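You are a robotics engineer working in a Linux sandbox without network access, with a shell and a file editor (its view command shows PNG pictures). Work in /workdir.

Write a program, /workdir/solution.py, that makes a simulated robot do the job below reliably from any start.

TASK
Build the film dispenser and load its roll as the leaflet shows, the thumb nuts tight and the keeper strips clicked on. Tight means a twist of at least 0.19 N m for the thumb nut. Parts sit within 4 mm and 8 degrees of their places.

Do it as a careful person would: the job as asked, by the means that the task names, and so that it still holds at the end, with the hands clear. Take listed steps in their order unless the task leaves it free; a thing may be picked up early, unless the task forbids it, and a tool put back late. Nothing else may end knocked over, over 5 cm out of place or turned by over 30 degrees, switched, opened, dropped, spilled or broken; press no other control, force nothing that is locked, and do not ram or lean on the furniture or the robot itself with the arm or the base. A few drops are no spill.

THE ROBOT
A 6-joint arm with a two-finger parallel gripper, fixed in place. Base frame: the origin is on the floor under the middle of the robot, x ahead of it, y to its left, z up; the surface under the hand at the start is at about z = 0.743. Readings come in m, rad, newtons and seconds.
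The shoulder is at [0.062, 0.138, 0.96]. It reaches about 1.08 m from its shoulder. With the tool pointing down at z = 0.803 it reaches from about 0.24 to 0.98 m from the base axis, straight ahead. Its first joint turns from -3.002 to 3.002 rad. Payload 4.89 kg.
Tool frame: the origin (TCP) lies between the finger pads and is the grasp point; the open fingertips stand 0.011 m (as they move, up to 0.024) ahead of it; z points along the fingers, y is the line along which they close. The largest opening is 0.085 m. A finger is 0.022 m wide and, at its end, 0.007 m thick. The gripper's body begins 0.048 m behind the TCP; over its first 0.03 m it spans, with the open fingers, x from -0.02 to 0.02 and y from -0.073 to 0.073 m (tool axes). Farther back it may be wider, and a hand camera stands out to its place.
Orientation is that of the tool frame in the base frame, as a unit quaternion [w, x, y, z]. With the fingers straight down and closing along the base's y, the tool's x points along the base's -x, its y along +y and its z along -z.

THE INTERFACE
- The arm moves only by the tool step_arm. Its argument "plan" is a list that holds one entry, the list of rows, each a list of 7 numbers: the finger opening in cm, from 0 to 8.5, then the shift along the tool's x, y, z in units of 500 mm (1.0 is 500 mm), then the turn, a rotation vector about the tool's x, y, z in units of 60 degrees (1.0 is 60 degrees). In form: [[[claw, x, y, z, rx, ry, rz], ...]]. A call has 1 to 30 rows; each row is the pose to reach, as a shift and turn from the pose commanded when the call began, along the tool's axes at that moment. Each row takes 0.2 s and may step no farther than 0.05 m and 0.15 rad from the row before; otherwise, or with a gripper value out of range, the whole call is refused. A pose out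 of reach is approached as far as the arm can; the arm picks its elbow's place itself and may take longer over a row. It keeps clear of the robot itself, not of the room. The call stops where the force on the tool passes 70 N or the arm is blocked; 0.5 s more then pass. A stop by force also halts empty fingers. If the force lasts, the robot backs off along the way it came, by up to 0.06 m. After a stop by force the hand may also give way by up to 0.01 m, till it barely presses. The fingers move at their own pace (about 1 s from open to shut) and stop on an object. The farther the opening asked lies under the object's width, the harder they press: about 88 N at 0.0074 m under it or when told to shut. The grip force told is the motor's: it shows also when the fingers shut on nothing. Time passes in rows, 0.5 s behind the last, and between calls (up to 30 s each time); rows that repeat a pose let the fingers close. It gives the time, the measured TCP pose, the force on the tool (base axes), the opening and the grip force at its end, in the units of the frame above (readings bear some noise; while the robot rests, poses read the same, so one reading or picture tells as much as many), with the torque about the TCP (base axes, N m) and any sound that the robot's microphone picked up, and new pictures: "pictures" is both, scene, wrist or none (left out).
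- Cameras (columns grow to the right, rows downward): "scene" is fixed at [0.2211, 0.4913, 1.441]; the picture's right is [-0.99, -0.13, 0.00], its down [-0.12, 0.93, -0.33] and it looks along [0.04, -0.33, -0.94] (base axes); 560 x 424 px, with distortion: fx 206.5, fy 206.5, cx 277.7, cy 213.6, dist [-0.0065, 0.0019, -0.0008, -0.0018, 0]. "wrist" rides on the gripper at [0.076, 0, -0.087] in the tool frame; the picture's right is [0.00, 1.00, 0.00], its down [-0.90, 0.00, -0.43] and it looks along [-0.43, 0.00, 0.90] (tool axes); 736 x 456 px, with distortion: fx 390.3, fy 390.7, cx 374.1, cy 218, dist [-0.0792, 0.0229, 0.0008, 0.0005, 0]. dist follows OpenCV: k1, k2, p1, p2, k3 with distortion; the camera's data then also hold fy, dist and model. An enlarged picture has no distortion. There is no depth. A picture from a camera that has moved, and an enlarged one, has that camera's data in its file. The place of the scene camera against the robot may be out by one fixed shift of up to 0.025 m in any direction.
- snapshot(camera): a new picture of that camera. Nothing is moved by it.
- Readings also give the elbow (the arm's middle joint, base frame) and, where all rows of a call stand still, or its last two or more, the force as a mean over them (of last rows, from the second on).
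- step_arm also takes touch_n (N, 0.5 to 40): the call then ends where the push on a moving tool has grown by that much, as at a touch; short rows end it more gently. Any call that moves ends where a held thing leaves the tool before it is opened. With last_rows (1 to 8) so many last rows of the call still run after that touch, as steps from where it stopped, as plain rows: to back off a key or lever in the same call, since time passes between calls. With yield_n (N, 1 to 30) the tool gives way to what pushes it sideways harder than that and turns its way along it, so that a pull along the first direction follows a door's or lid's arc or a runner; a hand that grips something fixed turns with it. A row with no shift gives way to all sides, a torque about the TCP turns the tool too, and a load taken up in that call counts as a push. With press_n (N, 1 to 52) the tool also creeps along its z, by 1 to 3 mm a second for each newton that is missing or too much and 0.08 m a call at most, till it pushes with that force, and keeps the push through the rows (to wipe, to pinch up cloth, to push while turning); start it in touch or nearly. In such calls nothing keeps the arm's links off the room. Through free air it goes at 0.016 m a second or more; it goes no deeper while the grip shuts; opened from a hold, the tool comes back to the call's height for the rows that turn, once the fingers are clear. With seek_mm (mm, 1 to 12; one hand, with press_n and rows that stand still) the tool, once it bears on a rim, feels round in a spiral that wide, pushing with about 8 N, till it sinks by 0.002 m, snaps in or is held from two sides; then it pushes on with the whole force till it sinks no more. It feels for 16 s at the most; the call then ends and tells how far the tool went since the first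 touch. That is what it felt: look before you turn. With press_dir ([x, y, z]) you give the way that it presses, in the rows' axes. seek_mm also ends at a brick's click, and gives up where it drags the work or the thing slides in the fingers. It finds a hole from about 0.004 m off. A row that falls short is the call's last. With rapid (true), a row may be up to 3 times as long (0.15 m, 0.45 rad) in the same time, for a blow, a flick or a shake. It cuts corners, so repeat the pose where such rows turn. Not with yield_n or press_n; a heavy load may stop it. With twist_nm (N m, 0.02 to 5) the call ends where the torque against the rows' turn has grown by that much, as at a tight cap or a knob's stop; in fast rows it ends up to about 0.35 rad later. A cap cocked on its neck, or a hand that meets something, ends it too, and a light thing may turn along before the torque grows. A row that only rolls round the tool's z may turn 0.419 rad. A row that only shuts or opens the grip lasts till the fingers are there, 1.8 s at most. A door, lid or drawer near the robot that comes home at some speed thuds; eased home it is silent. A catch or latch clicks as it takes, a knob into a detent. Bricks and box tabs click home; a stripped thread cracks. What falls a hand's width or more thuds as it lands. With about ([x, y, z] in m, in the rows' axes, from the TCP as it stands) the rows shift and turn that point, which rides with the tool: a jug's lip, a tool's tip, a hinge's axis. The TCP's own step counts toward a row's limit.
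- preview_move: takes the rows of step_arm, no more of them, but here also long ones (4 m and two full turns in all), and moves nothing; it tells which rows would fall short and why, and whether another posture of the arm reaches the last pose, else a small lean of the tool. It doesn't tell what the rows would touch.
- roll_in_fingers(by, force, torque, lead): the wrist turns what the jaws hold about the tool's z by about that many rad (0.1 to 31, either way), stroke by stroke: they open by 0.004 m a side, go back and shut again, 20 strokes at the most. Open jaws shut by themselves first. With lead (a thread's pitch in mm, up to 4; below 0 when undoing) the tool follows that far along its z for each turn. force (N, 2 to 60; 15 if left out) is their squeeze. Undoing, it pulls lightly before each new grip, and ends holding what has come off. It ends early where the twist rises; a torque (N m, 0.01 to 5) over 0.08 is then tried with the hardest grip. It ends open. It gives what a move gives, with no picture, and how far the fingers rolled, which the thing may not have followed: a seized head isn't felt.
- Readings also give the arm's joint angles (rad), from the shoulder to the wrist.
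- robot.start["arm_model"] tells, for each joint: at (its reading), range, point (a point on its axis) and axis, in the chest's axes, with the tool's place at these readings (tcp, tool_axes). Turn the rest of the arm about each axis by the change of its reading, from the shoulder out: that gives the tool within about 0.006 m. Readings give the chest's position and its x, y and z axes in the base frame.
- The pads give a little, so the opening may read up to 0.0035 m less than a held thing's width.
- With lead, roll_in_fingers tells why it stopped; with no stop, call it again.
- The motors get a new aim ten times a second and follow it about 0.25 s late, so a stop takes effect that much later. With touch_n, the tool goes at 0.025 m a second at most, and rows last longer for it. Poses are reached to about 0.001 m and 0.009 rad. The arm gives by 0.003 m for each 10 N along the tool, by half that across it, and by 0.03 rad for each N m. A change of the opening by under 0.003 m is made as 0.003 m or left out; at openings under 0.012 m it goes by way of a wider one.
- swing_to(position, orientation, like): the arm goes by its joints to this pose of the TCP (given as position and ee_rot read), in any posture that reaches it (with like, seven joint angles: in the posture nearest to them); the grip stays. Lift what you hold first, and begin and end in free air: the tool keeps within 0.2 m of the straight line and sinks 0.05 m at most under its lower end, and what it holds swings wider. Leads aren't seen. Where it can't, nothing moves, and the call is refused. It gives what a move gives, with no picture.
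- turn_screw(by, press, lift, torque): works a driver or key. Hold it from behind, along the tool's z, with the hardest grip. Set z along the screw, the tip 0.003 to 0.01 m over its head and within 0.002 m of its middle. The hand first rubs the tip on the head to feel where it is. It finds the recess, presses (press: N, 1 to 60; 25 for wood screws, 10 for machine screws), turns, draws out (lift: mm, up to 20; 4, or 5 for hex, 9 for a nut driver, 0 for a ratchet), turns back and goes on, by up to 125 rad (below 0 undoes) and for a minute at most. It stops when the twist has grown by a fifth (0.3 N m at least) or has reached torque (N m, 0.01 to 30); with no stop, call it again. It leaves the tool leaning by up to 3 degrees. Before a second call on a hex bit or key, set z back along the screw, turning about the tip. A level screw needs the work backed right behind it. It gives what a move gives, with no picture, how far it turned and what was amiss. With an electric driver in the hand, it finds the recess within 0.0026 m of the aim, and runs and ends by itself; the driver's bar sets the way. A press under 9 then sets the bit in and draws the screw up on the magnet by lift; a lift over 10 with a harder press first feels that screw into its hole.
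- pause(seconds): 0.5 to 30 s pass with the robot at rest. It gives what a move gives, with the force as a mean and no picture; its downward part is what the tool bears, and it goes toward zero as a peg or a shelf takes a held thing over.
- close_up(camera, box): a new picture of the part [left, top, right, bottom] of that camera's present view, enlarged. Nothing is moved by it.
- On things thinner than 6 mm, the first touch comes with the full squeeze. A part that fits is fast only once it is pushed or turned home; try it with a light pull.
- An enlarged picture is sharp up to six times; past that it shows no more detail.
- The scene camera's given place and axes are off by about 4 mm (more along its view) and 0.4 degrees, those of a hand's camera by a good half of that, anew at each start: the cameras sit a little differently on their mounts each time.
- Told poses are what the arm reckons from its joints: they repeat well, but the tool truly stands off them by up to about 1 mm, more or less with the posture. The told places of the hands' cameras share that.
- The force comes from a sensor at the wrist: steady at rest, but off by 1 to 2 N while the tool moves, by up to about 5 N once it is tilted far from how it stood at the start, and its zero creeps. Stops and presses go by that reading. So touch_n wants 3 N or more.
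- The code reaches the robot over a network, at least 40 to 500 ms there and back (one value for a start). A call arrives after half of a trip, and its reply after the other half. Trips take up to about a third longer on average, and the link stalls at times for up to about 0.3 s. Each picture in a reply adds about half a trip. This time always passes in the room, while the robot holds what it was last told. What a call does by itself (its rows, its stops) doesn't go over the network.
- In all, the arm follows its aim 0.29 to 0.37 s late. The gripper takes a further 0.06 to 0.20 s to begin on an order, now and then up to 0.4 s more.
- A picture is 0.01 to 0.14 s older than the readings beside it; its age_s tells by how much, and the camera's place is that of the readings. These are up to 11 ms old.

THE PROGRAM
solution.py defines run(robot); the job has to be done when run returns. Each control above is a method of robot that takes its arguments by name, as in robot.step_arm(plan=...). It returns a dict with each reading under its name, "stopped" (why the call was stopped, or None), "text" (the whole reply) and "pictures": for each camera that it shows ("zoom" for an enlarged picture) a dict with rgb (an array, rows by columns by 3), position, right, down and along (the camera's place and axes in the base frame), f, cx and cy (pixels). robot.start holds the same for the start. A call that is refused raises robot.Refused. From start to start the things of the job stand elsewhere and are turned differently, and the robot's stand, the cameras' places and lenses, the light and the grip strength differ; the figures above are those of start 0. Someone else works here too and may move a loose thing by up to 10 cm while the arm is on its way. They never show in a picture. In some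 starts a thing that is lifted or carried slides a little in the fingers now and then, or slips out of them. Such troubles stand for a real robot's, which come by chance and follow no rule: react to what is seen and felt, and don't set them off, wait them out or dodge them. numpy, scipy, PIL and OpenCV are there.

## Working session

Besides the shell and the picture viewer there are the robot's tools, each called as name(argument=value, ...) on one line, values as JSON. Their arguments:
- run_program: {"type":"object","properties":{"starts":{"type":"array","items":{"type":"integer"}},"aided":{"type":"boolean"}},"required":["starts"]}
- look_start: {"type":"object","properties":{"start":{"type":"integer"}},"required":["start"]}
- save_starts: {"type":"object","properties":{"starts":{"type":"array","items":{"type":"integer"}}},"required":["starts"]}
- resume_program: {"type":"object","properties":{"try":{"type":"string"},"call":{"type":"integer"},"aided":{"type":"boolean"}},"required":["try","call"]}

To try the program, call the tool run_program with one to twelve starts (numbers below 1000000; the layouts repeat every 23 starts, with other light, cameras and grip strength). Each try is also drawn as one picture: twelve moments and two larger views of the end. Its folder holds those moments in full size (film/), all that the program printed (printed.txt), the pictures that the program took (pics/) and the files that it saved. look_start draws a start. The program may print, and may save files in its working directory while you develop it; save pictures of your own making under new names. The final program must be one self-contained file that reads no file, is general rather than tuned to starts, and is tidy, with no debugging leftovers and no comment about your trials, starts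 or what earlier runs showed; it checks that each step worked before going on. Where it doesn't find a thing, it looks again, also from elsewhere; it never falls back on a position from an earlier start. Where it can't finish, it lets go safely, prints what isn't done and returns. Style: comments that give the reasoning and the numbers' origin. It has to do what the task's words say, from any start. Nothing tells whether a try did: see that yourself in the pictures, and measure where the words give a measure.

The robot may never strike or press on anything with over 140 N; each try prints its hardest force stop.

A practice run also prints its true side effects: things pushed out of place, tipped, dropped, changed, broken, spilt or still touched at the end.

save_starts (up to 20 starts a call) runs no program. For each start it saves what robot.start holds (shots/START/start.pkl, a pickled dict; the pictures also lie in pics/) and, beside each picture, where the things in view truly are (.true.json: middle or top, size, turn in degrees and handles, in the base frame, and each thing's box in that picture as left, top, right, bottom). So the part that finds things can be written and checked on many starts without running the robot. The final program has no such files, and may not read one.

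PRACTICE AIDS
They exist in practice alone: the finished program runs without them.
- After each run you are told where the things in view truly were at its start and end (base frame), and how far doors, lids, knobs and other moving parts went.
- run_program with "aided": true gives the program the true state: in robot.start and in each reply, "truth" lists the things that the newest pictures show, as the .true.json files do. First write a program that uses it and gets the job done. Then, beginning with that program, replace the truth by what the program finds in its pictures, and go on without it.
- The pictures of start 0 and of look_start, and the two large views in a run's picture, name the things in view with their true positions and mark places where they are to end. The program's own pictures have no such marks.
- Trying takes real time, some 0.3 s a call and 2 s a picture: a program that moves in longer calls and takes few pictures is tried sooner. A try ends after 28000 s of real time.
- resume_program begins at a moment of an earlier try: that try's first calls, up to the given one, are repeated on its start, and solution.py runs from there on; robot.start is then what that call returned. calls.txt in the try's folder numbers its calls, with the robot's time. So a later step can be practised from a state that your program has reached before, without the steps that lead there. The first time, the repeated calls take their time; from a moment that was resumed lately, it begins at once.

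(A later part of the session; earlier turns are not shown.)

```bash
cd /workdir; wc -l src/*.py; cat src/80_builder.py
```

```text
    25 src/00_head.py
    72 src/10_geometry.py
   177 src/20_shapes.py
   217 src/30_parts.py
   222 src/40_camera.py
   394 src/45_finding.py
   180 src/50_arm.py
   176 src/55_world.py
   322 src/60_eyes.py
   232 src/70_grips.py
   307 src/80_builder.py
  2324 total
# --------------------------------------------------------------------------
# Building.
# --------------------------------------------------------------------------

TIGHT = 0.19  # N m, as the task asks
STROKE = 5.2  # rad that a nut is turned in one grip, most of the last joint's range


class Builder:
    ATTEMPTS = 10

    def __init__(self, robot):
        self.robot, self.arm, self.world = robot, Arm(robot), World()
        self.pilot = Pilot(self.arm, self.world)
        self.eyes, self.planner = Eyes(robot, self.pilot), Planner(self.pilot)
        self.done, self.tight, self.failed_grips = [], set(), []
        self.grip, self.extra_press = None, 0

    def build(self):
        self.persist("looking round", self.eyes.set_up)
        # Later work may disturb earlier work, so it is checked before the keepers lock it in, and at the end.
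        locking = [step.kind for step in STEPS].index("keeper")
        for stage in (STEPS[:locking], STEPS[locking:]):
            for step in stage:
                self.complete(step)
            pictures = self.persist("checking", lambda: list(self.eyes.views_along_slots(self.world.base.middle, 0.38)))
            for step in stage:
                if {self.eyes.sees_fitted(step, picture) for picture in pictures} - {None} == {False}:
                    self.done.remove(step)
                    self.complete(step)

    def complete(self, step):
        self.failed_grips = []
        self.persist(step.name, functools.partial(self.do, step))
        self.done.append(step)
        print(f"{step.name}: done")

    def persist(self, name, action):
        lost = None
        for _ in range(self.ATTEMPTS):
            try:
                if lost:
                    part, lost = lost, None
                    self.eyes.search(part.kind, part.middle)
                return action()
            except (Setback, self.robot.Refused) as setback:
                print(f"{name}: {setback}")
                lost = setback.part if isinstance(setback, Lost) else None
        raise Setback(f"{name}: giving up")

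    def do(self, step):
        world = self.world
        if step.name not in world.fitted:
            self.bring(step)
        if step.kind == "nut" and step not in self.tight and self.screw_down(step):
            self.tight.add(step)
        pictures = self.eyes.views_along_slots(step.seat(world.base).middle, 0.33 if step.kind in RODS else 0.26)
        if not any(self.eyes.sees_fitted(step, picture) for picture in pictures):
            self.tight.discard(step)
            world.add(world.fitted.pop(step.name).moved(world.base.pose), 1.0)
            raise Setback("it doesn't seem to be in its place")
        if step.kind == "nut" and step not in self.tight:
            raise Setback("it didn't get tight")

    def bring(self, step):
        """Gets a part into the step's seat, setting it down on the way if it needs another grip."""
        world = self.world
        for _ in range(5):
            if world.held:
                self.set_down()
            part = self.eyes.inspect(self.choose(step))
            # A keeper counts only once its click has been heard.
            if step.holds(world.base, part) and step.kind != "keeper":
                return world.enter(step)
            grip = self.planner.grip(part, step, self.failed_grips)
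            if (self.failed_grips or not grip) and self.drag(part, step, grip.cost if grip else HOPELESS):
                continue
            if not grip:
                raise Setback(f"the {part.kind} can't be got at")
            self.pick(grip)
            if grip.fits:
                return self.place(step)
        raise Setback("no grip was found to fit it in")

    # ---- Taking and leaving parts ----

    def choose(self, step):
        """The part to take: one that has fallen on the base and is in the way, or else the easiest."""
        world = self.world
        if not world.likeliest(step.kind):
            self.eyes.search(step.kind, world.base.place)
        parts = world.likeliest(step.kind)
        if not parts:
            self.eyes.false_leads.clear()
            raise Setback(f"no {step.kind} was found")
        parts = [part for part in parts if world.over_plate(part.middle)] or parts
        grips = [grip for part in parts if (grip := self.planner.grip(part, step, self.failed_grips))]
        return min(grips, key=lambda grip: grip.cost).part if grips else parts[0]

    def drag(self, part, step, cost):
        """Draws a cramped part into the open under the fingertips, if that makes for a cheaper grip. Returns whether."""
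        arm, world = self.arm, self.world
        del world.loose[part]
        start, motion = self.planner.dragging(part, step, cost)
        world.add(part if start is None else part.moved(motion), 0.9)
        if start is None:
            return False
        self.pilot.travel(raised(start, 20 * MM), 0.0)
        self.lower(start)
        self.press(8, arm.way(arm.commanded, motion @ arm.commanded, 0.015))
        arm.move(raised(arm.commanded, 45 * MM), speed=0.08)
        return True

    def pick(self, grip):
        arm, world, pilot, part, self.grip = self.arm, self.world, self.pilot, grip.part, grip
        pilot.travel(drawn_back(grip.pose, 40 * MM), grip.opening)
        seen = self.eyes.last_look(part)
        goal = seen.pose @ inverse(part.pose) @ grip.pose
        self.failed_grips.append(goal)
        arm.settle(drawn_back(goal, 30 * MM))
        arm.tare()
        if arm.move(goal, touch_n=6) and length(arm.place - goal[:3, 3]) > 2 * MM:
            arm.move(drawn_back(goal, 40 * MM), speed=0.1)
            raise Setback("the fingers met something")
        arm.settle(goal)
        arm.set_opening(grip.width - HANDLING[part.kind].squeeze * MM)
        # The pads give, so the opening may read up to 3.5 mm less than the part's width.
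        if not (arm.squeezing and max(grip.width - 4.5 * MM, MM) < arm.width < grip.width + 2.5 * MM):
            self.let_go(grip.opening)
            raise Setback(f"the fingers didn't get the {part.kind}")
        del world.loose[part]
        world.held, arm.held_width = in_hand(seen, goal), arm.width
        pilot.leg(drawn_back(goal, 22 * MM), speed=0.06)
        self.failed_grips = []

    def let_go(self, opening):
        arm = self.arm
        self.world.held = None
        arm.set_opening(opening)
        arm.move(drawn_back(arm.commanded, 45 * MM), speed=0.08, rest=1)

    def lower(self, goal):
        """Lowers the held part till it rests on something. Returns how far above goal that is."""
        arm = self.arm
        arm.tare()
        arm.move(raised(arm.commanded, goal[2, 3] - arm.place[2] - 6 * MM), speed=0.014, touch_n=4.5)
        self.pilot.check_hold()
        return arm.place[2] - goal[2, 3]

    def set_down(self):
        """Puts the held part on the table, to be taken anew."""
        arm, world = self.arm, self.world
        goal = self.planner.setting_down(arm.width)
        self.pilot.travel(raised(goal, 25 * MM))
        self.lower(goal)
        world.add(world.held.moved(goal), 0.9)
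        opening = arm.width + 12 * MM
        if abs(goal[2, 1]) > 0.6:
            # The part stands on an edge between slanted pads. Loosened and drawn off level, they tip it over.
            world.held, opening = None, arm.width + 2 * MM
            arm.set_opening(opening)
            arm.move(shift(*-25 * MM * unit(goal[:2, 2])) @ arm.commanded, speed=0.03)
        self.let_go(opening)

    # ---- Fitting parts ----

    def line_up(self, step):
        """Holds the part over its seat and measures both in one picture, so that the camera's errors cancel.

        Returns the tool's pose with the part seated, and the opening for letting go."""
        arm, world, eyes = self.arm, self.world, self.eyes
        above = HANDLING[step.kind].rim * world.base.scale + 15 * MM
        measured, seat = False, step.seat(world.base)
        for _ in range(6):
            placing = self.planner.placing(step, world.held, self.grip.width, arm.roll_of(arm.pose) if measured else 0)
            if not placing:
                raise Setback("it can't be fitted in this grip")
            goal = seat.pose @ placing[0]
            change = inverse(arm.pose) @ raised(goal, above)
            if measured and length(change[:3, 3]) < 4 * MM and length(rotation_vector(change)) < 0.04:
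                return goal, placing[1]
            self.pilot.travel(raised(goal, above))
            picture = eyes.look()
            held = eyes.locate_held(picture)
            measured = eyes.locate_base(picture, [held])
            if not measured:
                eyes.find_base_again()
            seat = eyes.locate_seat(step, picture, held) if measured else step.seat(world.base)
        raise Setback("it could not be lined up")

    def place(self, step):
        arm, world, how = self.arm, self.world, HANDLING[step.kind]
        scale = world.base.scale
        for _ in range(3):
            goal, opening = self.line_up(step)
            arm.settle(raised(goal, how.rim * scale + 4 * MM))
            arm.sounds.clear()
            short = self.lower(goal)
            if self.seat(step, goal, short):
                world.enter(step)
                self.let_go(opening)
                return
            self.pilot.leg(raised(goal, how.rim * scale + 15 * MM), speed=0.05)
        raise Setback("it didn't go into its place")

    def press(self, force, way=(), **options):
        """Presses straight down, and goes this way while pressing."""
        arm = self.arm
        arm.rows([arm.commanded] * 4 + list(way), press_n=force, press_dir=(-arm.commanded[2, :3]).tolist(), **options)
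        self.pilot.check_hold()

    def seat(self, step, goal, short):
        """Brings a part home from where it has touched down. Returns whether it went in."""
        arm, how, scale = self.arm, HANDLING[step.kind], self.world.base.scale
        if step.kind == "keeper":
            for force in (12, 26, 40, HARDEST_PRESS):
                self.press(force)
                if any("snap" in sound for sound in arm.sounds):
                    return True
            return False
        # A rod droops in the fingers, so its far end touches down early; on a slot's rim it stops 13 mm short.
        found = 8 * MM if step.kind in RODS else how.rest * scale + min(6 * MM, 0.55 * (how.rim - how.rest) * scale)
        if short > found:
            self.press(8, seek_mm=3)
        if step.kind in ("post", "dish"):
            self.press(14)
        return arm.place[2] - goal[2, 3] < found

    def screw_down(self, step):
        """Screws a nut home. Returns whether it ends tight and right down on its cheek."""
        arm, seat = self.arm, step.seat(self.world.base)
        width, top = 2 * NUT.radius * seat.scale, seat.to_world((0, 0, NUT.top))
        # At this height the fingers hold the knurl all the way down.
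        pose = arm.pose_with(seat.place + (8 * seat.scale + fingertip(width)) * UP, -UP, -STROKE / 2)
        self.pilot.travel(raised(pose, 30 * MM), width + 9 * MM)
        arm.tare()
        tight = not arm.move(pose, touch_n=6) and self.spin_down(pose, width) and self.tighten(seat)
        self.let_go(width + 9 * MM)
        return tight and self.eyes.feel(top)[2] < top[2] + 2.5 * MM

    def spin_down(self, pose, width):
        """Spins the nut down in a light grip, which slips before it could strip the thread.

        A light press meanwhile makes the thread take. Returns whether the nut is then held firmly."""
        arm = self.arm
        arm.settle(pose)
        place = arm.commanded[:3, 3]
        # The thread takes about 8 strokes; after 11, the nut must be slipping in the fingers.
        for _ in range(11):
            if not self.regrip(place, -STROKE / 2, width, 3 * MM):
                return False
            if arm.send(arm.rolling(STROKE / 2, 0.25, arm.commanded[:3, 3]), twist_nm=0.12, press_n=6):
                break
        return self.regrip(place, -1.0, width, 7.5 * MM)

    def regrip(self, place, roll, width, squeeze):
        """Opens the fingers, turns them back to roll and shuts them. Returns whether they hold the nut squarely."""
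        arm = self.arm
        steps = [np.zeros(6), *arm.rolling(roll, 0.4, place)]
        openings = [width + 7 * MM] * len(steps) + [width - squeeze] * 2
        stopped = arm.send(steps + steps[-1:] * 2, openings, twist_nm=0.2)
        return not stopped and arm.squeezing and abs(arm.width - width) < 2 * MM

    def tighten(self, seat):
        """Turns the nut on in steps of 4 degrees till it is tight. Returns whether it is.

        The twist wavers as the knurl works in the pads, so three readings are averaged, and once they
        pass the mark, four more steps add about 0.15 N m. Only friction holds the light base, so the
        hand presses it on the table as hard as the grip allows, and harder if it still turns along."""
        arm = self.arm
        height, force, twists, steps_past_mark = arm.place[2], 0.35 * arm.grip_force, [0.0, 0.0], 0
        while steps_past_mark <= 4 and len(twists) < 26 and arm.squeezing and arm.place[2] > height - 6 * MM:
            arm.rows([arm.commanded @ turn(z=4 * DEG)] * 4, press_n=min(force + self.extra_press, HARDEST_PRESS))
            twists.append(arm.twist)
            if steps_past_mark or np.mean(twists[-3:]) > 1.15 * TIGHT:
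                steps_past_mark += 1
            if self.eyes.base_turn(seat.pose) > 1.5 * DEG:
                if steps_past_mark or force + self.extra_press >= HARDEST_PRESS:
                    break
                self.extra_press += 10
        return steps_past_mark > 0

    def leave_held(self):
        """Leaves the held part on whatever is under it, for want of a better spot."""
        self.arm.move(raised(self.arm.commanded, -self.pilot.height(self.arm.commanded)), touch_n=5)
        self.let_go(self.arm.width + 12 * MM)

    def stand_clear(self):
        """Empties the hand and takes it up, well over the dispenser's 0.1 m."""
        arm, pilot = self.arm, self.pilot
        for empty_hand in (self.set_down, self.leave_held):
            if self.world.held:
                with contextlib.suppress(Setback, self.robot.Refused):
                    empty_hand()
        arm.move(pilot.at_height(arm.commanded, max(pilot.height(arm.commanded), 0.16)), speed=0.12)


def run(robot):
    builder = Builder(robot)
    try:
        builder.build()
    except Setback as setback:
        print(setback)
    finally:
        left = [step.name for step in STEPS if step not in builder.done]
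        print("Not done: " + ", ".join(left) if left else "The dispenser is built and loaded.")
        builder.stand_clear()
```

```bash
cd /workdir; cat src/50_arm.py src/55_world.py; cat dev/mk.sh dev/mkr.sh dev/nuttest.py dev/ed.py
```

```text
# --------------------------------------------------------------------------
# The arm.
# --------------------------------------------------------------------------

WIDE_OPEN = 0.085
ROW_TIME = 0.2
HARDEST_PRESS = 52  # N, the most that step_arm takes
MAX_ROLL = 2.85  # of the last joint, which ends at 2.96 rad
# The robot's stand has a mast at its right rear. The arm meets it 80 degrees to the right, and the
# elbow does as the hand is drawn in on the left. These are bearings (degrees) and the wrist's least
# distance from the first joint there (m), as preview_move gives them, with 20 mm to spare.
NEAREST_TO_STAND = ((-79, 2.0), (-78, 0.2), (46, 0.2), (56, 0.36), (75, 0.42), (130, 0.54))


class Setback(Exception):
    """A step didn't work out; the caller may look again and retry."""


class Lost(Setback):
    """A part is no longer where it was; part gives its last known pose."""

    def __init__(self, message, part):
        super().__init__(message)
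        self.part = part


class Arm:
    """Moves the tool between poses and keeps track of the commanded one, to which rows refer."""

    def __init__(self, robot):
        self.robot = robot
        model = robot.start["arm_model"]
        points, axes = np.array(model["point"]), np.array(model["axis"])
        self.shoulder = points[0] + robot.start["chest position"]
        self.full_stretch = sum(length(np.cross(points[b] - points[a], axes[1])) for a, b in ((1, 3), (3, 4)))
        self.side_offset = (points[5] - points[0]) @ axes[1]
        self.wrist_link = abs((points[6] - points[5]) @ axes[5])
        self.hand_link = (model["tcp"] - points[5]) @ axes[6]
        self.opening = min(robot.start["width"], WIDE_OPEN)
        self.force_zero, self.twist_zero, self.held_width, self.sounds = np.zeros(3), 0.0, 0.0, []
        self.wrist_shape = Shape()
        self.wrist_shape.box((-60, -60 - self.side_offset / MM, -60), (60 + self.wrist_link / MM, 60, 60))
        self.note(robot.start)
        self.commanded = self.pose

    def note(self, reply):
        w, x, y, z = reply["ee_rot"]
        self.pose = make_pose(reply["position"], Rotation.from_quat([x, y, z, w]).as_matrix())
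        self.force = np.array(reply.get("mean force", reply["force"])) - self.force_zero
        self.twist = reply["moment"][2] - self.twist_zero
        self.width, self.grip_force = reply["width"], reply["gripper_force"]
        self.squeezing = self.grip_force > 5
        self.sounds += [line for line in reply["text"].splitlines() if line.startswith("heard")]
        return reply

    @property
    def place(self):
        return self.pose[:3, 3]

    def outward(self, place):
        return unit((place - self.shoulder) * (1, 1, 0))

    def radius(self, place):
        return length((place - self.shoulder)[..., :2])

    def _wrist(self, place, pointing):
        """The tool's x axis with the last joint at zero, and the span from shoulder to wrist."""
        knuckle = place - self.hand_link * pointing - self.shoulder
        swing = bearing(knuckle) - np.arcsin(min(self.side_offset / length(knuckle[:2]), 1))
        zero = unit(np.cross(level(swing + np.pi / 2), pointing))
        wrist = knuckle + self.wrist_link * zero
        return zero, np.hypot(wrist @ level(swing), wrist[2])

    def pose_with(self, place, pointing, roll):
        zero = self._wrist(place, pointing)[0]
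        return make_pose(place, np.column_stack([zero, np.cross(pointing, zero), pointing])) @ turn(z=roll)

    def roll_of(self, pose):
        zero = self._wrist(pose[:3, 3], pose[:3, 2])[0]
        return np.arctan2(-zero @ pose[:3, 1], zero @ pose[:3, 0])

    def reaches(self, pose, spare=0.003):
        span, knuckle = self._wrist(pose[:3, 3], pose[:3, 2])[1], apply(pose, (0, 0, -self.hand_link))
        nearest = np.interp(bearing(self.outward(knuckle)) / DEG, *zip(*NEAREST_TO_STAND))
        return (0.2 < span < self.full_stretch - spare and self.radius(knuckle) > nearest + spare
                and abs(self.roll_of(pose)) < MAX_ROLL)

    def between(self, start, goal, shares):
        """Poses on the straight way; the last joint turns evenly, so it never meets its ends."""
        first, last = self.roll_of(start), self.roll_of(goal)
        return [self.pose_with((1 - s) * start[:3, 3] + s * goal[:3, 3],
                               unit((1 - s) * start[:3, 2] + s * goal[:3, 2]), (1 - s) * first + s * last)
                for s in shares]

    def way(self, start, goal, speed):
        """Rows from start to goal, each within the limits of 0.05 m and 0.15 rad."""
        count = int(np.ceil(length(goal[:3, 3] - start[:3, 3]) / min(speed * ROW_TIME, 0.049))) or 1
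        while True:
            poses = self.between(start, goal, np.arange(count + 1) / count)
            worst = max(length(rotation_vector(inverse(a) @ b)) for a, b in zip(poses, poses[1:]))
            if worst < 0.14:
                return poses[1:]
            count = int(count * worst / 0.14) + 1

    def send(self, steps, openings=None, **options):
        """One step_arm call; each step is a shift and a rotation vector from the commanded pose.

        Returns why the arm stopped early, if it did."""
        openings = openings or [self.opening] * len(steps)
        # Rows are carried out to 0.1 mm; rounding them here keeps the bookkeeping exact.
        steps = np.round(steps, 4)
        plan = np.column_stack([100 * np.array(openings), steps[:, :3] / 0.5, steps[:, 3:] / (60 * DEG)])
        reply = self.note(self.robot.step_arm(plan=[plan.tolist()], **options))
        self.opening, self.commanded = openings[-1], self.commanded @ nudge(steps[-1])
        self.reconcile()
        return reply["stopped"] or ("a row fell short" if "out of reach" in reply["text"] else None)

    def rows(self, poses, openings=None, **options):
        steps = [inverse(self.commanded) @ pose for pose in poses]
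        return self.send([[*step[:3, 3], *rotation_vector(step)] for step in steps], openings, **options)

    def rolling(self, roll, pace, place):
        """Steps that take the TCP to a place close by and then turn the last joint to roll, by pace (rad) a row."""
        angle, aside = roll - self.roll_of(self.commanded), apply(inverse(self.commanded), place)
        return [[*aside, 0, 0, part] for part in np.linspace(0, angle, int(np.ceil(abs(angle) / pace)) + 1)]

    def reconcile(self):
        """Takes the commanded pose from the readings where a stop or a press has changed it.

        The arm gives by 0.3 mm per newton along the tool and half that across it. Differences
        within its dead band (0.6 mm, 0.007 rad) say nothing."""
        give = self.pose[:3, :3].T @ self.force * (0.15 * MM, 0.15 * MM, 0.3 * MM)
        error = inverse(self.commanded) @ self.pose @ shift(*-give * (length(self.force) > 3))
        moved, turned = error[:3, 3], rotation_vector(error)
        self.commanded = self.commanded @ nudge([*moved * (np.abs(moved) > 0.8 * MM),
                                                 *turned * (np.abs(turned) > 0.008)])

    def move(self, *goals, speed=0.245, rest=0, **options):
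        """Goes through the goals and rests for some rows. Returns why it stopped early, if it did."""
        poses = [self.commanded]
        for goal in goals:
            poses += self.way(poses[-1], goal, speed)
        poses = poses[1:] + poses[-1:] * rest
        while poses:
            # A call has 30 rows, and a rotation vector flips over at half a turn.
            count = sum(1 for _ in itertools.takewhile(
                lambda pose: length(rotation_vector(inverse(self.commanded) @ pose)) < 2.4, poses[:30]))
            stopped = self.rows(poses[:count], **options)
            if stopped:
                return stopped
            poses = poses[count:]
        return None

    def settle(self, goal):
        """Goes to goal as exactly as the dead band allows."""
        self.move(goal, speed=0.05, rest=1)
        for _ in range(3):
            error = goal[:3, 3] - self.place
            if length(error[:2]) < 0.45 * MM:
                break
            self.move(shift(*error[:2]) @ self.commanded, rest=1)

    def set_opening(self, opening):
        self.rows([self.commanded] * 2, [float(np.clip(opening, 0, WIDE_OPEN))] * 2)

    def tare(self):
        """Takes the present force and twist, read at rest in free air, as zero."""
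        self.force_zero, self.force = self.force_zero + self.force, np.zeros(3)
        self.twist_zero, self.twist = self.twist_zero + self.twist, 0.0

    def hand(self, pose, opening=None):
        opening = self.width if opening is None else opening
        return Body("hand", pose, MM, hand_shape(int(round(opening / MM))))

    def wrist(self, pose):
        """The wrist's joints, which don't roll with the tool."""
        knuckle = pose @ turn(z=-self.roll_of(pose)) @ shift(z=-self.hand_link)
        return Body("wrist", knuckle, MM, self.wrist_shape)


# --------------------------------------------------------------------------
# What stands where, and moving about between it.
# --------------------------------------------------------------------------

TABLE_GUESS = 0.743  # as the task gives it; the fingertips feel the true height
SURE = 0.3           # sightings that a part's edges bear out score over this, mere guesses under it


class World:
    def __init__(self):
        self.base = self.rest = self.outline = None
        # Until the leaflet has been seen, anything up to its height may be in the way.
        unknown = Shape()
        unknown.box((-2, -2, 0), (2, 2, 0.29))
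        self.leaflet = Body("leaflet", shift(z=TABLE_GUESS), 1.0, unknown)
        self.loose = {}    # part: how well it was seen
        self.fitted = {}   # name of the step: its part, in the base's frame
        self.held = None   # in the tool's frame

    @property
    def table(self):
        return self.base.place[2] if self.base else TABLE_GUESS

    def enter(self, step):
        self.fitted[step.name], self.held = step.seat(self.base.at(np.eye(4))), None
        self.loose = {part: seen for part, seen in self.loose.items()
                      if self.missing()[part.kind] and not (part.kind == step.kind and step.holds(self.base, part))}

    def open_seats(self, kind):
        return [step.seat(self.base) for step in STEPS if step.kind == kind and step.name not in self.fitted]

    def on_base(self, but=None):
        return [part.moved(self.base.pose) for name, part in self.fitted.items() if name != but]

    def over_plate(self, point):
        return (np.abs(self.base.to_own(point)[:2]) < (BASE.half_length, BASE.half_width)).all()

    def floor(self, point):
        """The height of the plate or the table under this point."""
        return self.table + self.over_plate(point) * BASE.top * self.base.scale

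    def inside_edge(self, point):
        """How far the point is inside the table's edge."""
        return cv2.pointPolygonTest(self.outline, (float(point[0]), float(point[1])), True)

    def fixed(self):
        return [body for body in (self.base, self.leaflet, *self.on_base()) if body]

    def sunk(self, part):
        """The share of a part's surface that would be inside the table or something fixed, or under the plate."""
        x, y, z = self.base.to_own(part.skin).T
        under = (np.abs(x) < BASE.half_length - 2) & (np.abs(y) < BASE.half_width - 2) & (z < BASE.top - 3)
        inside = np.min([body.distance(part.skin) for body in self.fixed()], 0) < -2 * MM
        return ((z < -4) | under | inside).mean()

    def obstacles(self, but=None):
        return [body for body in (*self.fixed(), *self.loose, self.rest) if body and body is not but]

    def missing(self):
        """How many parts of each kind are neither fitted nor held."""
        placed = [part.kind for part in (*self.fitted.values(), self.held) if part]
        return collections.Counter(step.kind for step in STEPS) - collections.Counter(placed)

    def likeliest(self, kind):
        parts = sorted((part for part in self.loose if part.kind == kind), key=self.loose.get, reverse=True)
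        return parts[:self.missing()[kind]]

    def all_found(self, *kinds):
        return all(sum(self.loose[part] > SURE for part in self.likeliest(kind)) == self.missing()[kind]
                   for kind in kinds)

    def add(self, part, quality):
        """Enters a sighting, unless a better one claims its place. Mere guesses go once they aren't needed."""
        rivals = [other for other in self.loose if same_place(part, other)]
        if all(self.loose[other] <= quality for other in rivals):
            self.loose = {other: seen for other, seen in self.loose.items() if other not in rivals}
            self.loose[part] = quality
        if self.all_found(part.kind):
            self.loose = {other: seen for other, seen in self.loose.items() if seen > SURE or other.kind != part.kind}


class Pilot:
    """Takes the hand, and what it holds, from pose to pose without touching anything."""

    def __init__(self, arm, world):
        self.arm, self.world = arm, world

    def bodies(self, pose, opening=None):
        held = [self.world.held.moved(pose)] if self.world.held else []
        return [self.arm.hand(pose, opening), self.arm.wrist(pose), *held]

    def free(self, pose, gap, opening=None):
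        return (self.arm.reaches(pose, 0.001) and self.arm.radius(pose[:3, 3]) > 0.25
                and clearance(self.bodies(pose, opening), self.world.obstacles(), gap) >= gap)

    def height(self, pose):
        """How high the lowest point of the hand and its load is over the table."""
        return min(body.bounds[0][2] for body in self.bodies(pose, 0.0)) - self.world.table

    def at_height(self, pose, height):
        """The pose brought to that height, and toward the middle of the arm's reach if that demands it."""
        arm, pose = self.arm, raised(pose, height - self.height(pose))
        for _ in range(30):
            if arm.reaches(pose):
                break
            pose = shift(*np.copysign(5 * MM, 0.6 - arm.radius(pose[:3, 3])) * arm.outward(pose[:3, 3])) @ pose
        return pose

    def profile(self, poses, floors, opening):
        """The least heights, none under its floor, at which these poses clear everything, or None."""
        heights = []
        for pose, floor in zip(poses, floors):
            trials = floor + np.array([0, 0.012, 0.024, 0.036, 0.05, 0.065, 0.085, 0.11, 0.15, 0.2, 0.26, 0.32])
            heights.append(next((h for h in trials if self.free(self.at_height(pose, h), 13 * MM, opening)), None))
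            if heights[-1] is None:
                return None
        # The arm lags and cuts corners, so it rises a row early, and by no more than 25 mm a row.
        rows = np.arange(len(poses))
        return (np.array(heights) - 25 * MM * np.maximum(np.abs(rows - rows[:, None]) - 1, 0)).max(1)

    def route(self, goal, opening):
        """Poses of a free way from above the tool to above goal: straight, or bent to keep low.

        A part is carried low and over the table, so that a fall would do little harm. While some
        part's place is unknown, and with an empty hand, the way is higher than any part."""
        arm, world, start = self.arm, self.world, self.arm.commanded
        low = 0.022 if world.held and world.all_found(*LIES) else 0.065
        half, span = arm.between(start, goal, [0.5])[0], (goal - start)[:3, 3] * (1, 1, 0)
        routes = []
        for bend in (0, 0.25, -0.25, 0.5, -0.5):
            corner = shift(*bend * np.cross(UP, span)) @ half
            poses = [start, *arm.way(start, corner, 0.12), *arm.way(corner, goal, 0.12)]
            if bend and world.held and world.inside_edge(corner[:3, 3]) < 0.08:
                continue
            floors = [low if world.held else max(low, self.height(pose)) for pose in poses]
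            heights = self.profile(poses, floors, opening)
            if heights is not None:
                heights[[0, -1]] = np.maximum(heights[[0, -1]], (self.height(start), self.height(goal)))
                routes.append(((heights ** 2).sum(), [self.at_height(*entry) for entry in zip(poses, heights)]))
                if not world.held or length(span) < 0.1:
                    break
        if not routes:
            raise Setback("there is no free way")
        return min(routes, key=lambda entry: entry[0])[1]

    def travel(self, goal, opening=None):
        """Goes to goal and rests there. Empty fingers go to this opening on the way."""
        arm, held = self.arm, self.world.held
        opening = None if held else opening
        first, *across = self.route(goal, opening)
        if length(first[:3, 3] - arm.commanded[:3, 3]) > 2 * MM:
            self.leg(first, speed=0.12)
        arm.opening = arm.opening if opening is None else opening
        # An empty hand goes twice as fast.
        across = across if held else across[::-2][::-1]
        if length(across[-1][:3, 3] - goal[:3, 3]) > 2 * MM:
            self.leg(*across)
            self.leg(goal, speed=0.12, rest=2)
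        else:
            self.leg(*across[:-1], goal, rest=2)
        if opening is not None and abs(arm.width - opening) > 3 * MM:
            arm.set_opening(opening)

    def leg(self, *goals, **options):
        stopped = self.arm.move(*goals, **options)
        self.check_hold()
        if stopped:
            raise Setback(f"the arm was stopped: {stopped}")

    def check_hold(self):
        held = self.world.held
        if held and (not self.arm.squeezing or self.arm.width < self.arm.held_width - 2.5 * MM):
            self.world.held = None
            raise Lost(f"the {held.kind} slipped out of the fingers", held.moved(self.arm.pose))


cd /workdir; cat src/*.py dev/hook.py $1 > solution.py; python3 -m py_compile solution.py
# usage: mkr.sh test.py run n : state of that run at picture n is embedded
cd /workdir; cat src/*.py dev/hook.py $1 > solution.py
python3 - $2 $3 >> solution.py <<'P'
import pickle,sys,base64
S=pickle.load(open(f'/workdir/runs/{sys.argv[1]}/shots.pkl','rb')); s=S[max(k for k in S if k<=int(sys.argv[2]))]
print('import base64; _STATE=pickle.loads(base64.b64decode(%r))'%base64.b64encode(pickle.dumps(s)))
P
python3 -m py_compile solution.py

def _restore(B):
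    s=_STATE; w=B.world; un=lambda t:t and Body(*t)
    w.base=un(s['base']); w.held=None; w.fitted={k:un(v) for k,v in s['fitted'].items()}; w.loose={un(b):q for b,q in s['loose']}
    sh=Shape(); sh.boxes=s['leaflet'][2]; w.leaflet=Body('leaflet',*s['leaflet'][:2],sh)
    B.eyes.colours=Colours.__new__(Colours); vars(B.eyes.colours).update(s['colours'])
    B.eyes.bench=s['bench']; B.eyes.mount_error=s['C']
    w.outline=s.get('outline')
    if w.outline is None: w.outline=apply(s['bench'],np.array([(-.55,-.3,0),(.55,-.3,0),(.55,.3,0),(-.55,.3,0)]))[:,:2].astype(np.float32)
    B.done=[t for t in STEPS if t.name in w.fitted]; B.tight={t for t in B.done if t.kind=='nut'}
def _run(robot):
    robot.start["pictures"]=robot.snapshot(camera="wrist")["pictures"]
    B=Builder(robot); _restore(B); arm=B.arm; w=B.world
    step=min((s for s in STEPS if s.kind=='nut'),key=lambda s:length(s.seat(w.base).place-arm.place)); w.enter(step); seat=step.seat(w.base)
    def tell():
        B.eyes.look(); T=_S.truth; n=min((t for t in T if t['name']=='thumb nut'),key=lambda t:length(seat.place-t['centre']),default=None)
        return '%.2f@%s(%.0f,%.0f,%.0f g%.0f w%.1f)'%(arm.twist,n and int(n['yaw']),*arm.force,arm.grip_force,arm.width*1000)
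    width=2*NUT.radius*seat.scale
    for squeeze,press in ((width,0),(width,4)):
        pose=arm.pose_with(seat.place+(8*seat.scale+fingertip(width))*UP,-UP,-1.0)
        arm.set_opening(width+7*MM); arm.settle(pose); arm.tare(); arm.set_opening(width-squeeze)
        out=[tell()]
        for k in range(18):
            arm.rows([arm.commanded @ turn(z=4*DEG)] * 4, **({'press_n':press} if press else {})); out.append(tell())
        print(squeeze,press,' '.join(out))
    arm.set_opening(width+7*MM); print(tell())
def sub(f,a,b):
    f='/workdir/src/'+[g for g in __import__('os').listdir('/workdir/src') if g.startswith(str(f))][0] if isinstance(f,int) else f
    s=open(f).read(); assert s.count(a)==1,(f,s.count(a),a); open(f,'w').write(s.replace(a,b))
def between(f,a,b,new):
    """replace from the start of a up to the start of b (b=None: to the end)"""
    f='/workdir/src/'+[g for g in __import__('os').listdir('/workdir/src') if g.startswith(str(f))][0] if isinstance(f,int) else f
    s=open(f).read(); assert s.count(a)==1,(f,s.count(a),a); i=s.index(a); j=len(s) if b is None else s.index(b,i+1)
    open(f,'w').write(s[:i]+new+s[j:])
```

```bash
cd /workdir; cat dev/m5.py dev/m7.py; cat dev/hook.py; python3 dev/m5.py 'runs/05[14]_*' | cut -c1-220 | head -80; python3 dev/m7.py 'runs/0[45]*' | cut -c1-200
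```

```text
import re,glob,sys,numpy as np
for f in sorted(glob.glob(sys.argv[1]+'/log.txt')):
    seq=[];out=[];z=[];bt=0
    for l in open(f):
        m=re.search(r"step_arm \{'press_n': ([\d.]+)\} \[\s*\S+\s+\S+\s+([\d.]+)\s*\].*Mz (\S+) w (\S+)",l)
        if m and float(m[4])>0.019 and float(m[1]) not in (8,14): seq.append(float(m[3])); z.append(float(m[2]))
        elif 'base_turn' in l: bt+=float(re.search(r"n \d+ \[(.*?)\]",l)[1].split()[-1])
        elif seq and 'fit' not in l: out.append(' '.join('%d'%round(100*v) for v in seq)+' dz%.1f b%.0f'%(z[0]-z[-1],bt*0.0573)); seq=[];z=[];bt=0
    print(f.split('/')[1],' | '.join(out)[:700])
import re,glob,sys,numpy as np
rows=[]
for f in sorted(sum([glob.glob(g+'/log.txt') for g in sys.argv[1:]],[])):
    t=open(f).read()
    g=lambda pat:[float(x) for x in re.findall(pat,t)]
    shut=g(r"\{'press_n': 4\}.* w 0.0 ([\d.]+)"); spin=g(r"'press_n': 6\}.* w [\d.]+ ([\d.]+)"); 
    firm=g(r"\{'twist_nm': 0.2\}.* w [\d.]+ ([\d.]+) .*\n.*step_arm \{'press_n'")
    if shut and firm: rows.append((np.median(firm),f.split('/')[1],np.median(shut),np.median(spin)))
for r in sorted(rows): print('%s:%.0f/%.0f/%.0f'%(r[1].replace('start',''),r[2],r[3],r[0]),end='  ')


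# ---------------- dev hooks ----------------
import time,pickle,traceback,sys
np.set_printoptions(suppress=True,precision=1,linewidth=250)
_LOG=open('log.txt','w'); _T0=time.time(); _S=SimpleNamespace(n=0,clock=0,truth=None,pics=0,b=None)
def _log(*a): print(f'[{_S.n} {_S.clock:.0f}s]',*a,file=_LOG,flush=True)
_STD=('clock','position','ee_rot','force','moment','width','gripper_force','joint angles','elbow','chest position','chest axes','mean force',"joints allow a turn about the tool's z of")
_NAME={'base':'dispenser base','cheek':'side cheek','nut':'thumb nut','keeper':'keeper strip','post':'dish post','dish':'cup dish','roller':'cradle roller','bar':'guide bar','roll':'narrow film roll'}
class _Robot:
    def __init__(s,r): s.r=r; s.start=r.start; s.Refused=r.Refused
    def __getattr__(s,k):
        def f(**kw):
            _S.n+=1; r=getattr(s.r,k)(**kw); _S.clock=r.get('clock',_S.clock)
            if k in('snapshot','close_up'): _S.truth=r.get('truth'); return r
            extra=[l[:110] for l in r['text'].split('\n') if l.split(':')[0] not in _STD and l.strip()]
            opts={a:b for a,b in kw.items() if a not in('plan','press_dir')}
            if extra or opts: _log('  ',k,opts,np.array(r['position'])*1000,'F',np.array(r['force']),'Mz',r['moment'][2],'w',r['width'],r['gripper_force'],extra)
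            return r
        return f
def _err(b):
    T=[t for t in _S.truth or [] if t['name']==_NAME.get(b.kind)]
    if not T: return ''
    c=b.to_world(np.mean([np.vstack(skins_of(b.shape)).min(0),np.vstack(skins_of(b.shape)).max(0)],0))
    t=min(T,key=lambda t:length(c-t['centre'])); return f"err {(c-t['centre'])*1000} tilt {t['tilt']}"
_Fit=Fit.__init__
def _fit(s,body,pictures,spread,*a,**k):
    _Fit(s,body,pictures,spread,*a,**k)
    fr=sys._getframe(1)
    while fr.f_code.co_name.startswith('<'): fr=fr.f_back
    who=fr.f_code.co_name
    if who in('fit_lying','fit_ends','fit_closely'): return
    _log('  fit',who,body.kind,'%.2f/%.2f'%(s.support,s.presence),'n',sum(len(p.points) for p in s.probes),s.change*1000,_err(s.body),'pic',[getattr(p,'no',0) for p in pictures][:2])
    for p in s.probes:
        if hasattr(p.picture,'no'):
            im=_S.ims.setdefault(p.picture.no,p.picture.rgb[:,:,2::-1].astype(np.uint8).copy())
            for q,o in zip(p.pixels,p.matches(1.5)[0]): cv2.circle(im,tuple(int(round(v*16)) for v in q),12,(0,255,0) if o else (0,0,255),-1,cv2.LINE_AA,4)
            cv2.imwrite(f'o{p.picture.no:04d}.jpg',im)
    for k in list(_S.ims)[:-3]: del _S.ims[k]
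_S.ims={}
Fit.__init__=_fit
def _wrap(cls,name,show):
    f=getattr(cls,name)
    def g(s,*a,**k):
        t=time.process_time(); r=f(s,*a,**k); show(s,a,r,time.process_time()-t); return r
    setattr(cls,name,g)
def _looked(s,a,r,t):
    r.no=_S.n; d={k:v for k,v in r.data.items() if k!='rgb'}; w=s.world
    pack=lambda b:b and (b.kind,b.pose,b.scale)
    _S.shots[r.no]=dict(data=d,tool=s.arm.pose,width=s.arm.width,C=s.mount_error,truth=_S.truth,base=pack(w.base),held=pack(w.held),fitted={k:pack(v) for k,v in w.fitted.items()},loose=[(pack(b),q) for b,q in w.loose.items()],leaflet=(w.leaflet.pose,w.leaflet.scale,w.leaflet.shape.boxes),colours=s.colours and vars(s.colours),bench=s.bench,outline=w.outline,held_width=s.arm.held_width,opening=s.arm.opening)
_S.shots={}
_wrap(Eyes,'look',_looked)
_wrap(Planner,'grip',lambda s,a,r,t:_log(' grip',a[0].kind,a[0].middle*1000,'r %.2f'%s.arm.radius(a[0].middle),r and 'cost %.1f fits %d lean %.0f roll %.1f open+%.0f'%(r.cost,r.fits,np.arccos(min(1,-r.pose[2,2]))/DEG,s.arm.roll_of(r.pose),(r.opening-r.width)*1000),'t %.1f'%t))
_wrap(Builder,'lower',lambda s,a,r,t:_log(' lower short %.1f'%(r*1000)))
_wrap(Eyes,'set_up',lambda s,a,r,t:_log('SETUP scale %.4f'%(s.world.base.scale*1000),s.world.base.place*1000,' '.join(sorted(b.kind+('' if upright(b) else 'L')+'%.0f'%(100*q) for b,q in s.world.loose.items())),'cpu %.0f'%t))
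_wrap(Eyes,'feel',lambda s,a,r,t:_log(' feel %.1f'%((r[2]-a[0][2])*1000)))
_wrap(Eyes,'sees_fitted',lambda s,a,r,t:_log(' sees',a[0].name,r))
_fe=fit_ends
def fit_ends(rod,*a):
    f=_fe(rod,*a); _log('  ends',rod.kind,'%.2f/%.2f'%(f.support,f.presence),f.count,'%.1f'%(length(f.body.place-rod.place)*1000),_err(f.body)); return f
_print=print
def print(*a,**k):
    if 'file' not in k:
        _log('PRINT',*a)
        if str(a[0]).endswith(': done'): return
    _print(*a,**k)
_run=run
def run(robot):
    try: _run(_Robot(robot))
    except Exception: _log(traceback.format_exc()); _print(traceback.format_exc()[-600:])
    pickle.dump(_S.shots,open('shots.pkl','wb'))
    _print('calls',_S.n,'clock',_S.clock,'wall %.0f cpu %.0f'%(time.time()-_T0,time.process_time()))
_fc=fit_closely
def fit_closely(guess,pictures,*a):
    f=_fc(guess,pictures,*a); _log('  fit fit_closely',guess.kind,'%.2f/%.2f'%(f.support,f.presence),'n',f.count,_err(f.body),'pic',[p.no for p in pictures])
    for p in pictures:
        im=p.rgb[:,:,2::-1].astype(np.uint8).copy(); pr=EdgeProbe(f.body,f.body.pose,p,[],1,6)
        for q,o in zip(pr.pixels,pr.matches(1.5)[0]): cv2.circle(im,tuple(int(round(v*16)) for v in q),12,(0,255,0) if o else (0,0,255),-1,cv2.LINE_AA,4)
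        cv2.imwrite(f'o{p.no:04d}.jpg',im)
    return f
051_start360 15 14 8 14 24 19 30 28 43 46 47 dz1.5 b-0 | 4 7 18 25 24 33 34 40 47 35 dz1.3 b0 | 5 10 19 10 25 38 33 35 49 49 dz0.9 b-0 | 15 12 23 26 26 45 40 47 57 dz0.7 b0
051_start361 9 21 16 16 32 24 28 26 22 27 dz1.2 b0 | 19 20 23 17 22 32 31 57 49 49 dz0.9 b-0 | 6 9 17 22 16 25 33 28 17 34 dz0.8 b0 | 18 34 44 26 35 40 33 dz0.4 b0
051_start362 9 9 42 20 43 25 28 62 76 dz1.7 b-0 | 7 14 7 32 34 37 30 41 70 72 dz1.3 b0 | 36 25 39 54 65 69 83 dz0.6 b0 | 23 5 20 20 19 27 54 36 35 47 69 dz1.7 b-0
051_start363 4 15 20 6 31 23 37 31 47 43 27 dz0.7 b-1 | -6 11 18 19 7 22 26 19 37 54 50 42 26 dz1.6 b-2 | 3 0 21 21 21 25 25 27 49 32 dz0.8 b-0 | 14 13 27 13 18 35 37 49 45 27 dz0.9 b-0
051_start364 4 7 17 21 21 25 36 23 21 8 19 dz2.2 b-0 | 9 12 24 33 26 43 38 43 dz0.5 b0 | 16 23 22 20 30 36 46 47 42 dz0.8 b-0 | 32 36 43 44 35 34 30 dz1.7 b-0
051_start365 20 28 25 20 39 39 36 28 48 dz0.7 b-0 | 24 33 36 40 44 44 48 dz0.8 b0 | 33 26 23 24 48 38 42 dz0.5 b-0 | 20 20 34 22 44 43 41 43 56 dz1.0 b-0
051_start366 7 8 13 29 27 41 30 34 47 25 dz0.7 b0 | 11 15 15 8 29 23 35 49 61 38 35 dz0.8 b0 | 13 21 17 22 25 31 30 40 36 34 dz0.7 b0 | 6 17 9 18 34 38 41 48 41 30 dz0.9 b-0
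051_start367 17 24 20 19 28 30 33 26 42 37 dz1.9 b-0 | 5 19 13 19 28 32 33 35 28 29 dz1.7 b-0 | 14 18 20 16 21 39 43 36 21 21 dz1.1 b0 | 18 13 19 26 34 31 32 47 26 dz1.0 b0
054_start368 -6 12 2 32 -14 43 2 -6 38 33 76 16 42 8 74 dz3.5 b-1 | -10 29 36 42 50 -4 58 21 dz1.3 b-1 | 4 -6 29 -8 12 49 41 10 39 55 60 dz1.8 b-0 | -7 13 0 21 2 52 -5 26 -5 79 dz1.9 b0
054_start369 2 6 13 18 27 27 29 23 25 6 dz3.1 b0 | 17 26 18 19 13 5 5 23 32 36 28 15 21 12 dz6.1 b0 | 19 21 30 21 17 11 9 dz2.3 b-0 | 23 25 18 12 4 -5 17 dz3.1 b0
054_start370 -4 18 26 -8 41 15 43 2 7 26 8 dz2.9 b0 | -2 13 2 13 -10 47 -2 2 3 59 27 20 71 42 41 dz3.9 b-0 | 7 -11 20 20 -6 28 40 28 27 -12 22 14 dz2.7 b-0 | -12 -1 2 37 33 6 2 28 40 dz2.3 b-0
054_start371 18 27 -2 39 44 13 39 14 54 dz1.7 b0 | 21 0 15 14 44 17 32 57 26 dz1.5 b0 | 15 29 -1 39 3 42 50 4 43 11 dz2.1 b0 | 5 18 26 23 35 28 44 28 23 dz1.1 b-0
054_start372 9 12 15 17 22 20 17 15 9 -6 18 16 22 16 16 1 7 dz6.2 b0 | 16 11 0 8 17 19 15 11 11 5 4 15 dz5.9 b-0 | 16 11 5 5 13 19 14 13 9 -6 -2 dz6.1 b-0 | 14 9 4 -7 18 18 17 12 9 -2 0 dz5.6 b-0 | 16 11 6 1 11 23 19 17 
054_start373 18 17 24 24 37 41 47 51 54 dz0.8 b-0 | 14 15 18 22 27 30 35 48 52 52 dz1.4 b-0 | 13 23 27 28 27 42 54 60 dz0.5 b-0 | 24 32 34 37 37 46 51 dz0.9 b-0
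054_start374 13 12 20 23 27 36 36 48 51 dz0.8 b-0 | 35 39 43 43 32 31 dz1.1 b0 | 24 27 29 34 41 46 38 dz0.8 b0 | 25 33 35 50 53 45 35 dz1.0 b0
054_start375 4 10 24 32 27 30 50 33 32 dz0.9 b-1 | 8 19 32 30 45 23 29 57 dz0.8 b-0 | 16 21 23 22 20 32 49 51 37 53 38 dz0.9 b-0 | 15 30 18 35 32 45 36 40 dz1.0 b0
054_372:25/18/29  043_311:31/18/31  042_244:35/17/34  051_365:27/17/36  054_369:35/17/37  054_374:52/18/37  051_366:29/18/38  043_321:33/19/40  051_367:44/16/42  051_364:40/19/43  051_363:36/17/44  05
```

```bash
cd /workdir; cat runs/055_*/printed.txt; cat runs/054_start372/printed.txt | head -40
```

```text
0.025515130223542078 0 0.03@84(-0,-0,0 g38 w26.0) 0.07@80(0,-0,1 g38 w26.0) 0.08@76(-0,-0,0 g38 w26.0) 0.14@72(-0,-0,1 g38 w26.0) 0.15@69(0,-0,1 g38 w26.0) 0.24@65(0,0,-0 g38 w26.0) 0.34@61(0,-0,0 g38 w26.0) 0.20@57(0,-0,-0 g38 w26.0) 0.42@55(-0,0,0 g38 w26.0) 0.17@55(1,-0,-0 g38 w26.4) 0.14@54(0,-0,-0 g38 w26.4) 0.08@54(0,-0,0 g38 w26.0) 0.08@54(-0,-1,-0 g38 w26.0) 0.12@54(1,0,-1 g38 w25.6) 0.30@54(1,-0,-0 g38 w25.6) 0.45@52(0,-0,0 g38 w25.6) 0.28@49(0,-0,-0 g38 w26.0) 0.22@49(0,0,0 g38 w26.0) 0.26@49(0,-0,0 g38 w26.4)
0.025515130223542078 4 0.01@49(1,0,1 g38 w25.6) 0.42@48(-1,-0,4 g38 w25.6) 0.38@48(-0,0,4 g38 w26.0) 0.29@48(0,0,4 g38 w26.4) 0.22@47(-0,0,4 g38 w26.4) 0.22@47(-0,-0,3 g38 w26.0) 0.04@47(-0,-1,4 g38 w26.0) 0.10@47(-1,-1,3 g37 w25.6) 0.31@47(-1,-0,4 g37 w25.6) 0.33@47(2,0,4 g38 w25.6) 0.35@46(1,0,4 g38 w26.0) 0.26@46(1,1,4 g38 w26.4) 0.20@46(0,-0,4 g38 w26.4) 0.18@46(1,1,4 g38 w26.0) 0.05@46(-1,-1,5 g38 w26.0) 0.12@46(1,0,4 g38 w25.6) 0.26@45(1,-0,4 g38 w25.6) 0.38@45(-0,-0,4 g38 w26.0) 0.32@45(0,-0,4 g37 w26.0)
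0.00@45(-0,-0,1 g0 w32.9)
calls 83 clock 428.6 wall 293 cpu 1
*DROP cheek at [73. 57. 68.]
right cheek: the cheek slipped out of the fingers
rear left nut: it didn't get tight
rear left nut: it didn't get tight
rear left nut: it didn't get tight
rear left nut: it didn't get tight
rear left nut: it didn't get tight
rear left nut: it didn't get tight
rear left nut: it didn't get tight
rear left nut: it didn't get tight
rear left nut: giving up
Not done: rear left nut, front left nut, rear right nut, front right nut, rear roller, front roller, rear bar, front bar, left keeper, right keeper, film roll, post, dish
calls 473 clock 747.3 wall 803 cpu 62
```

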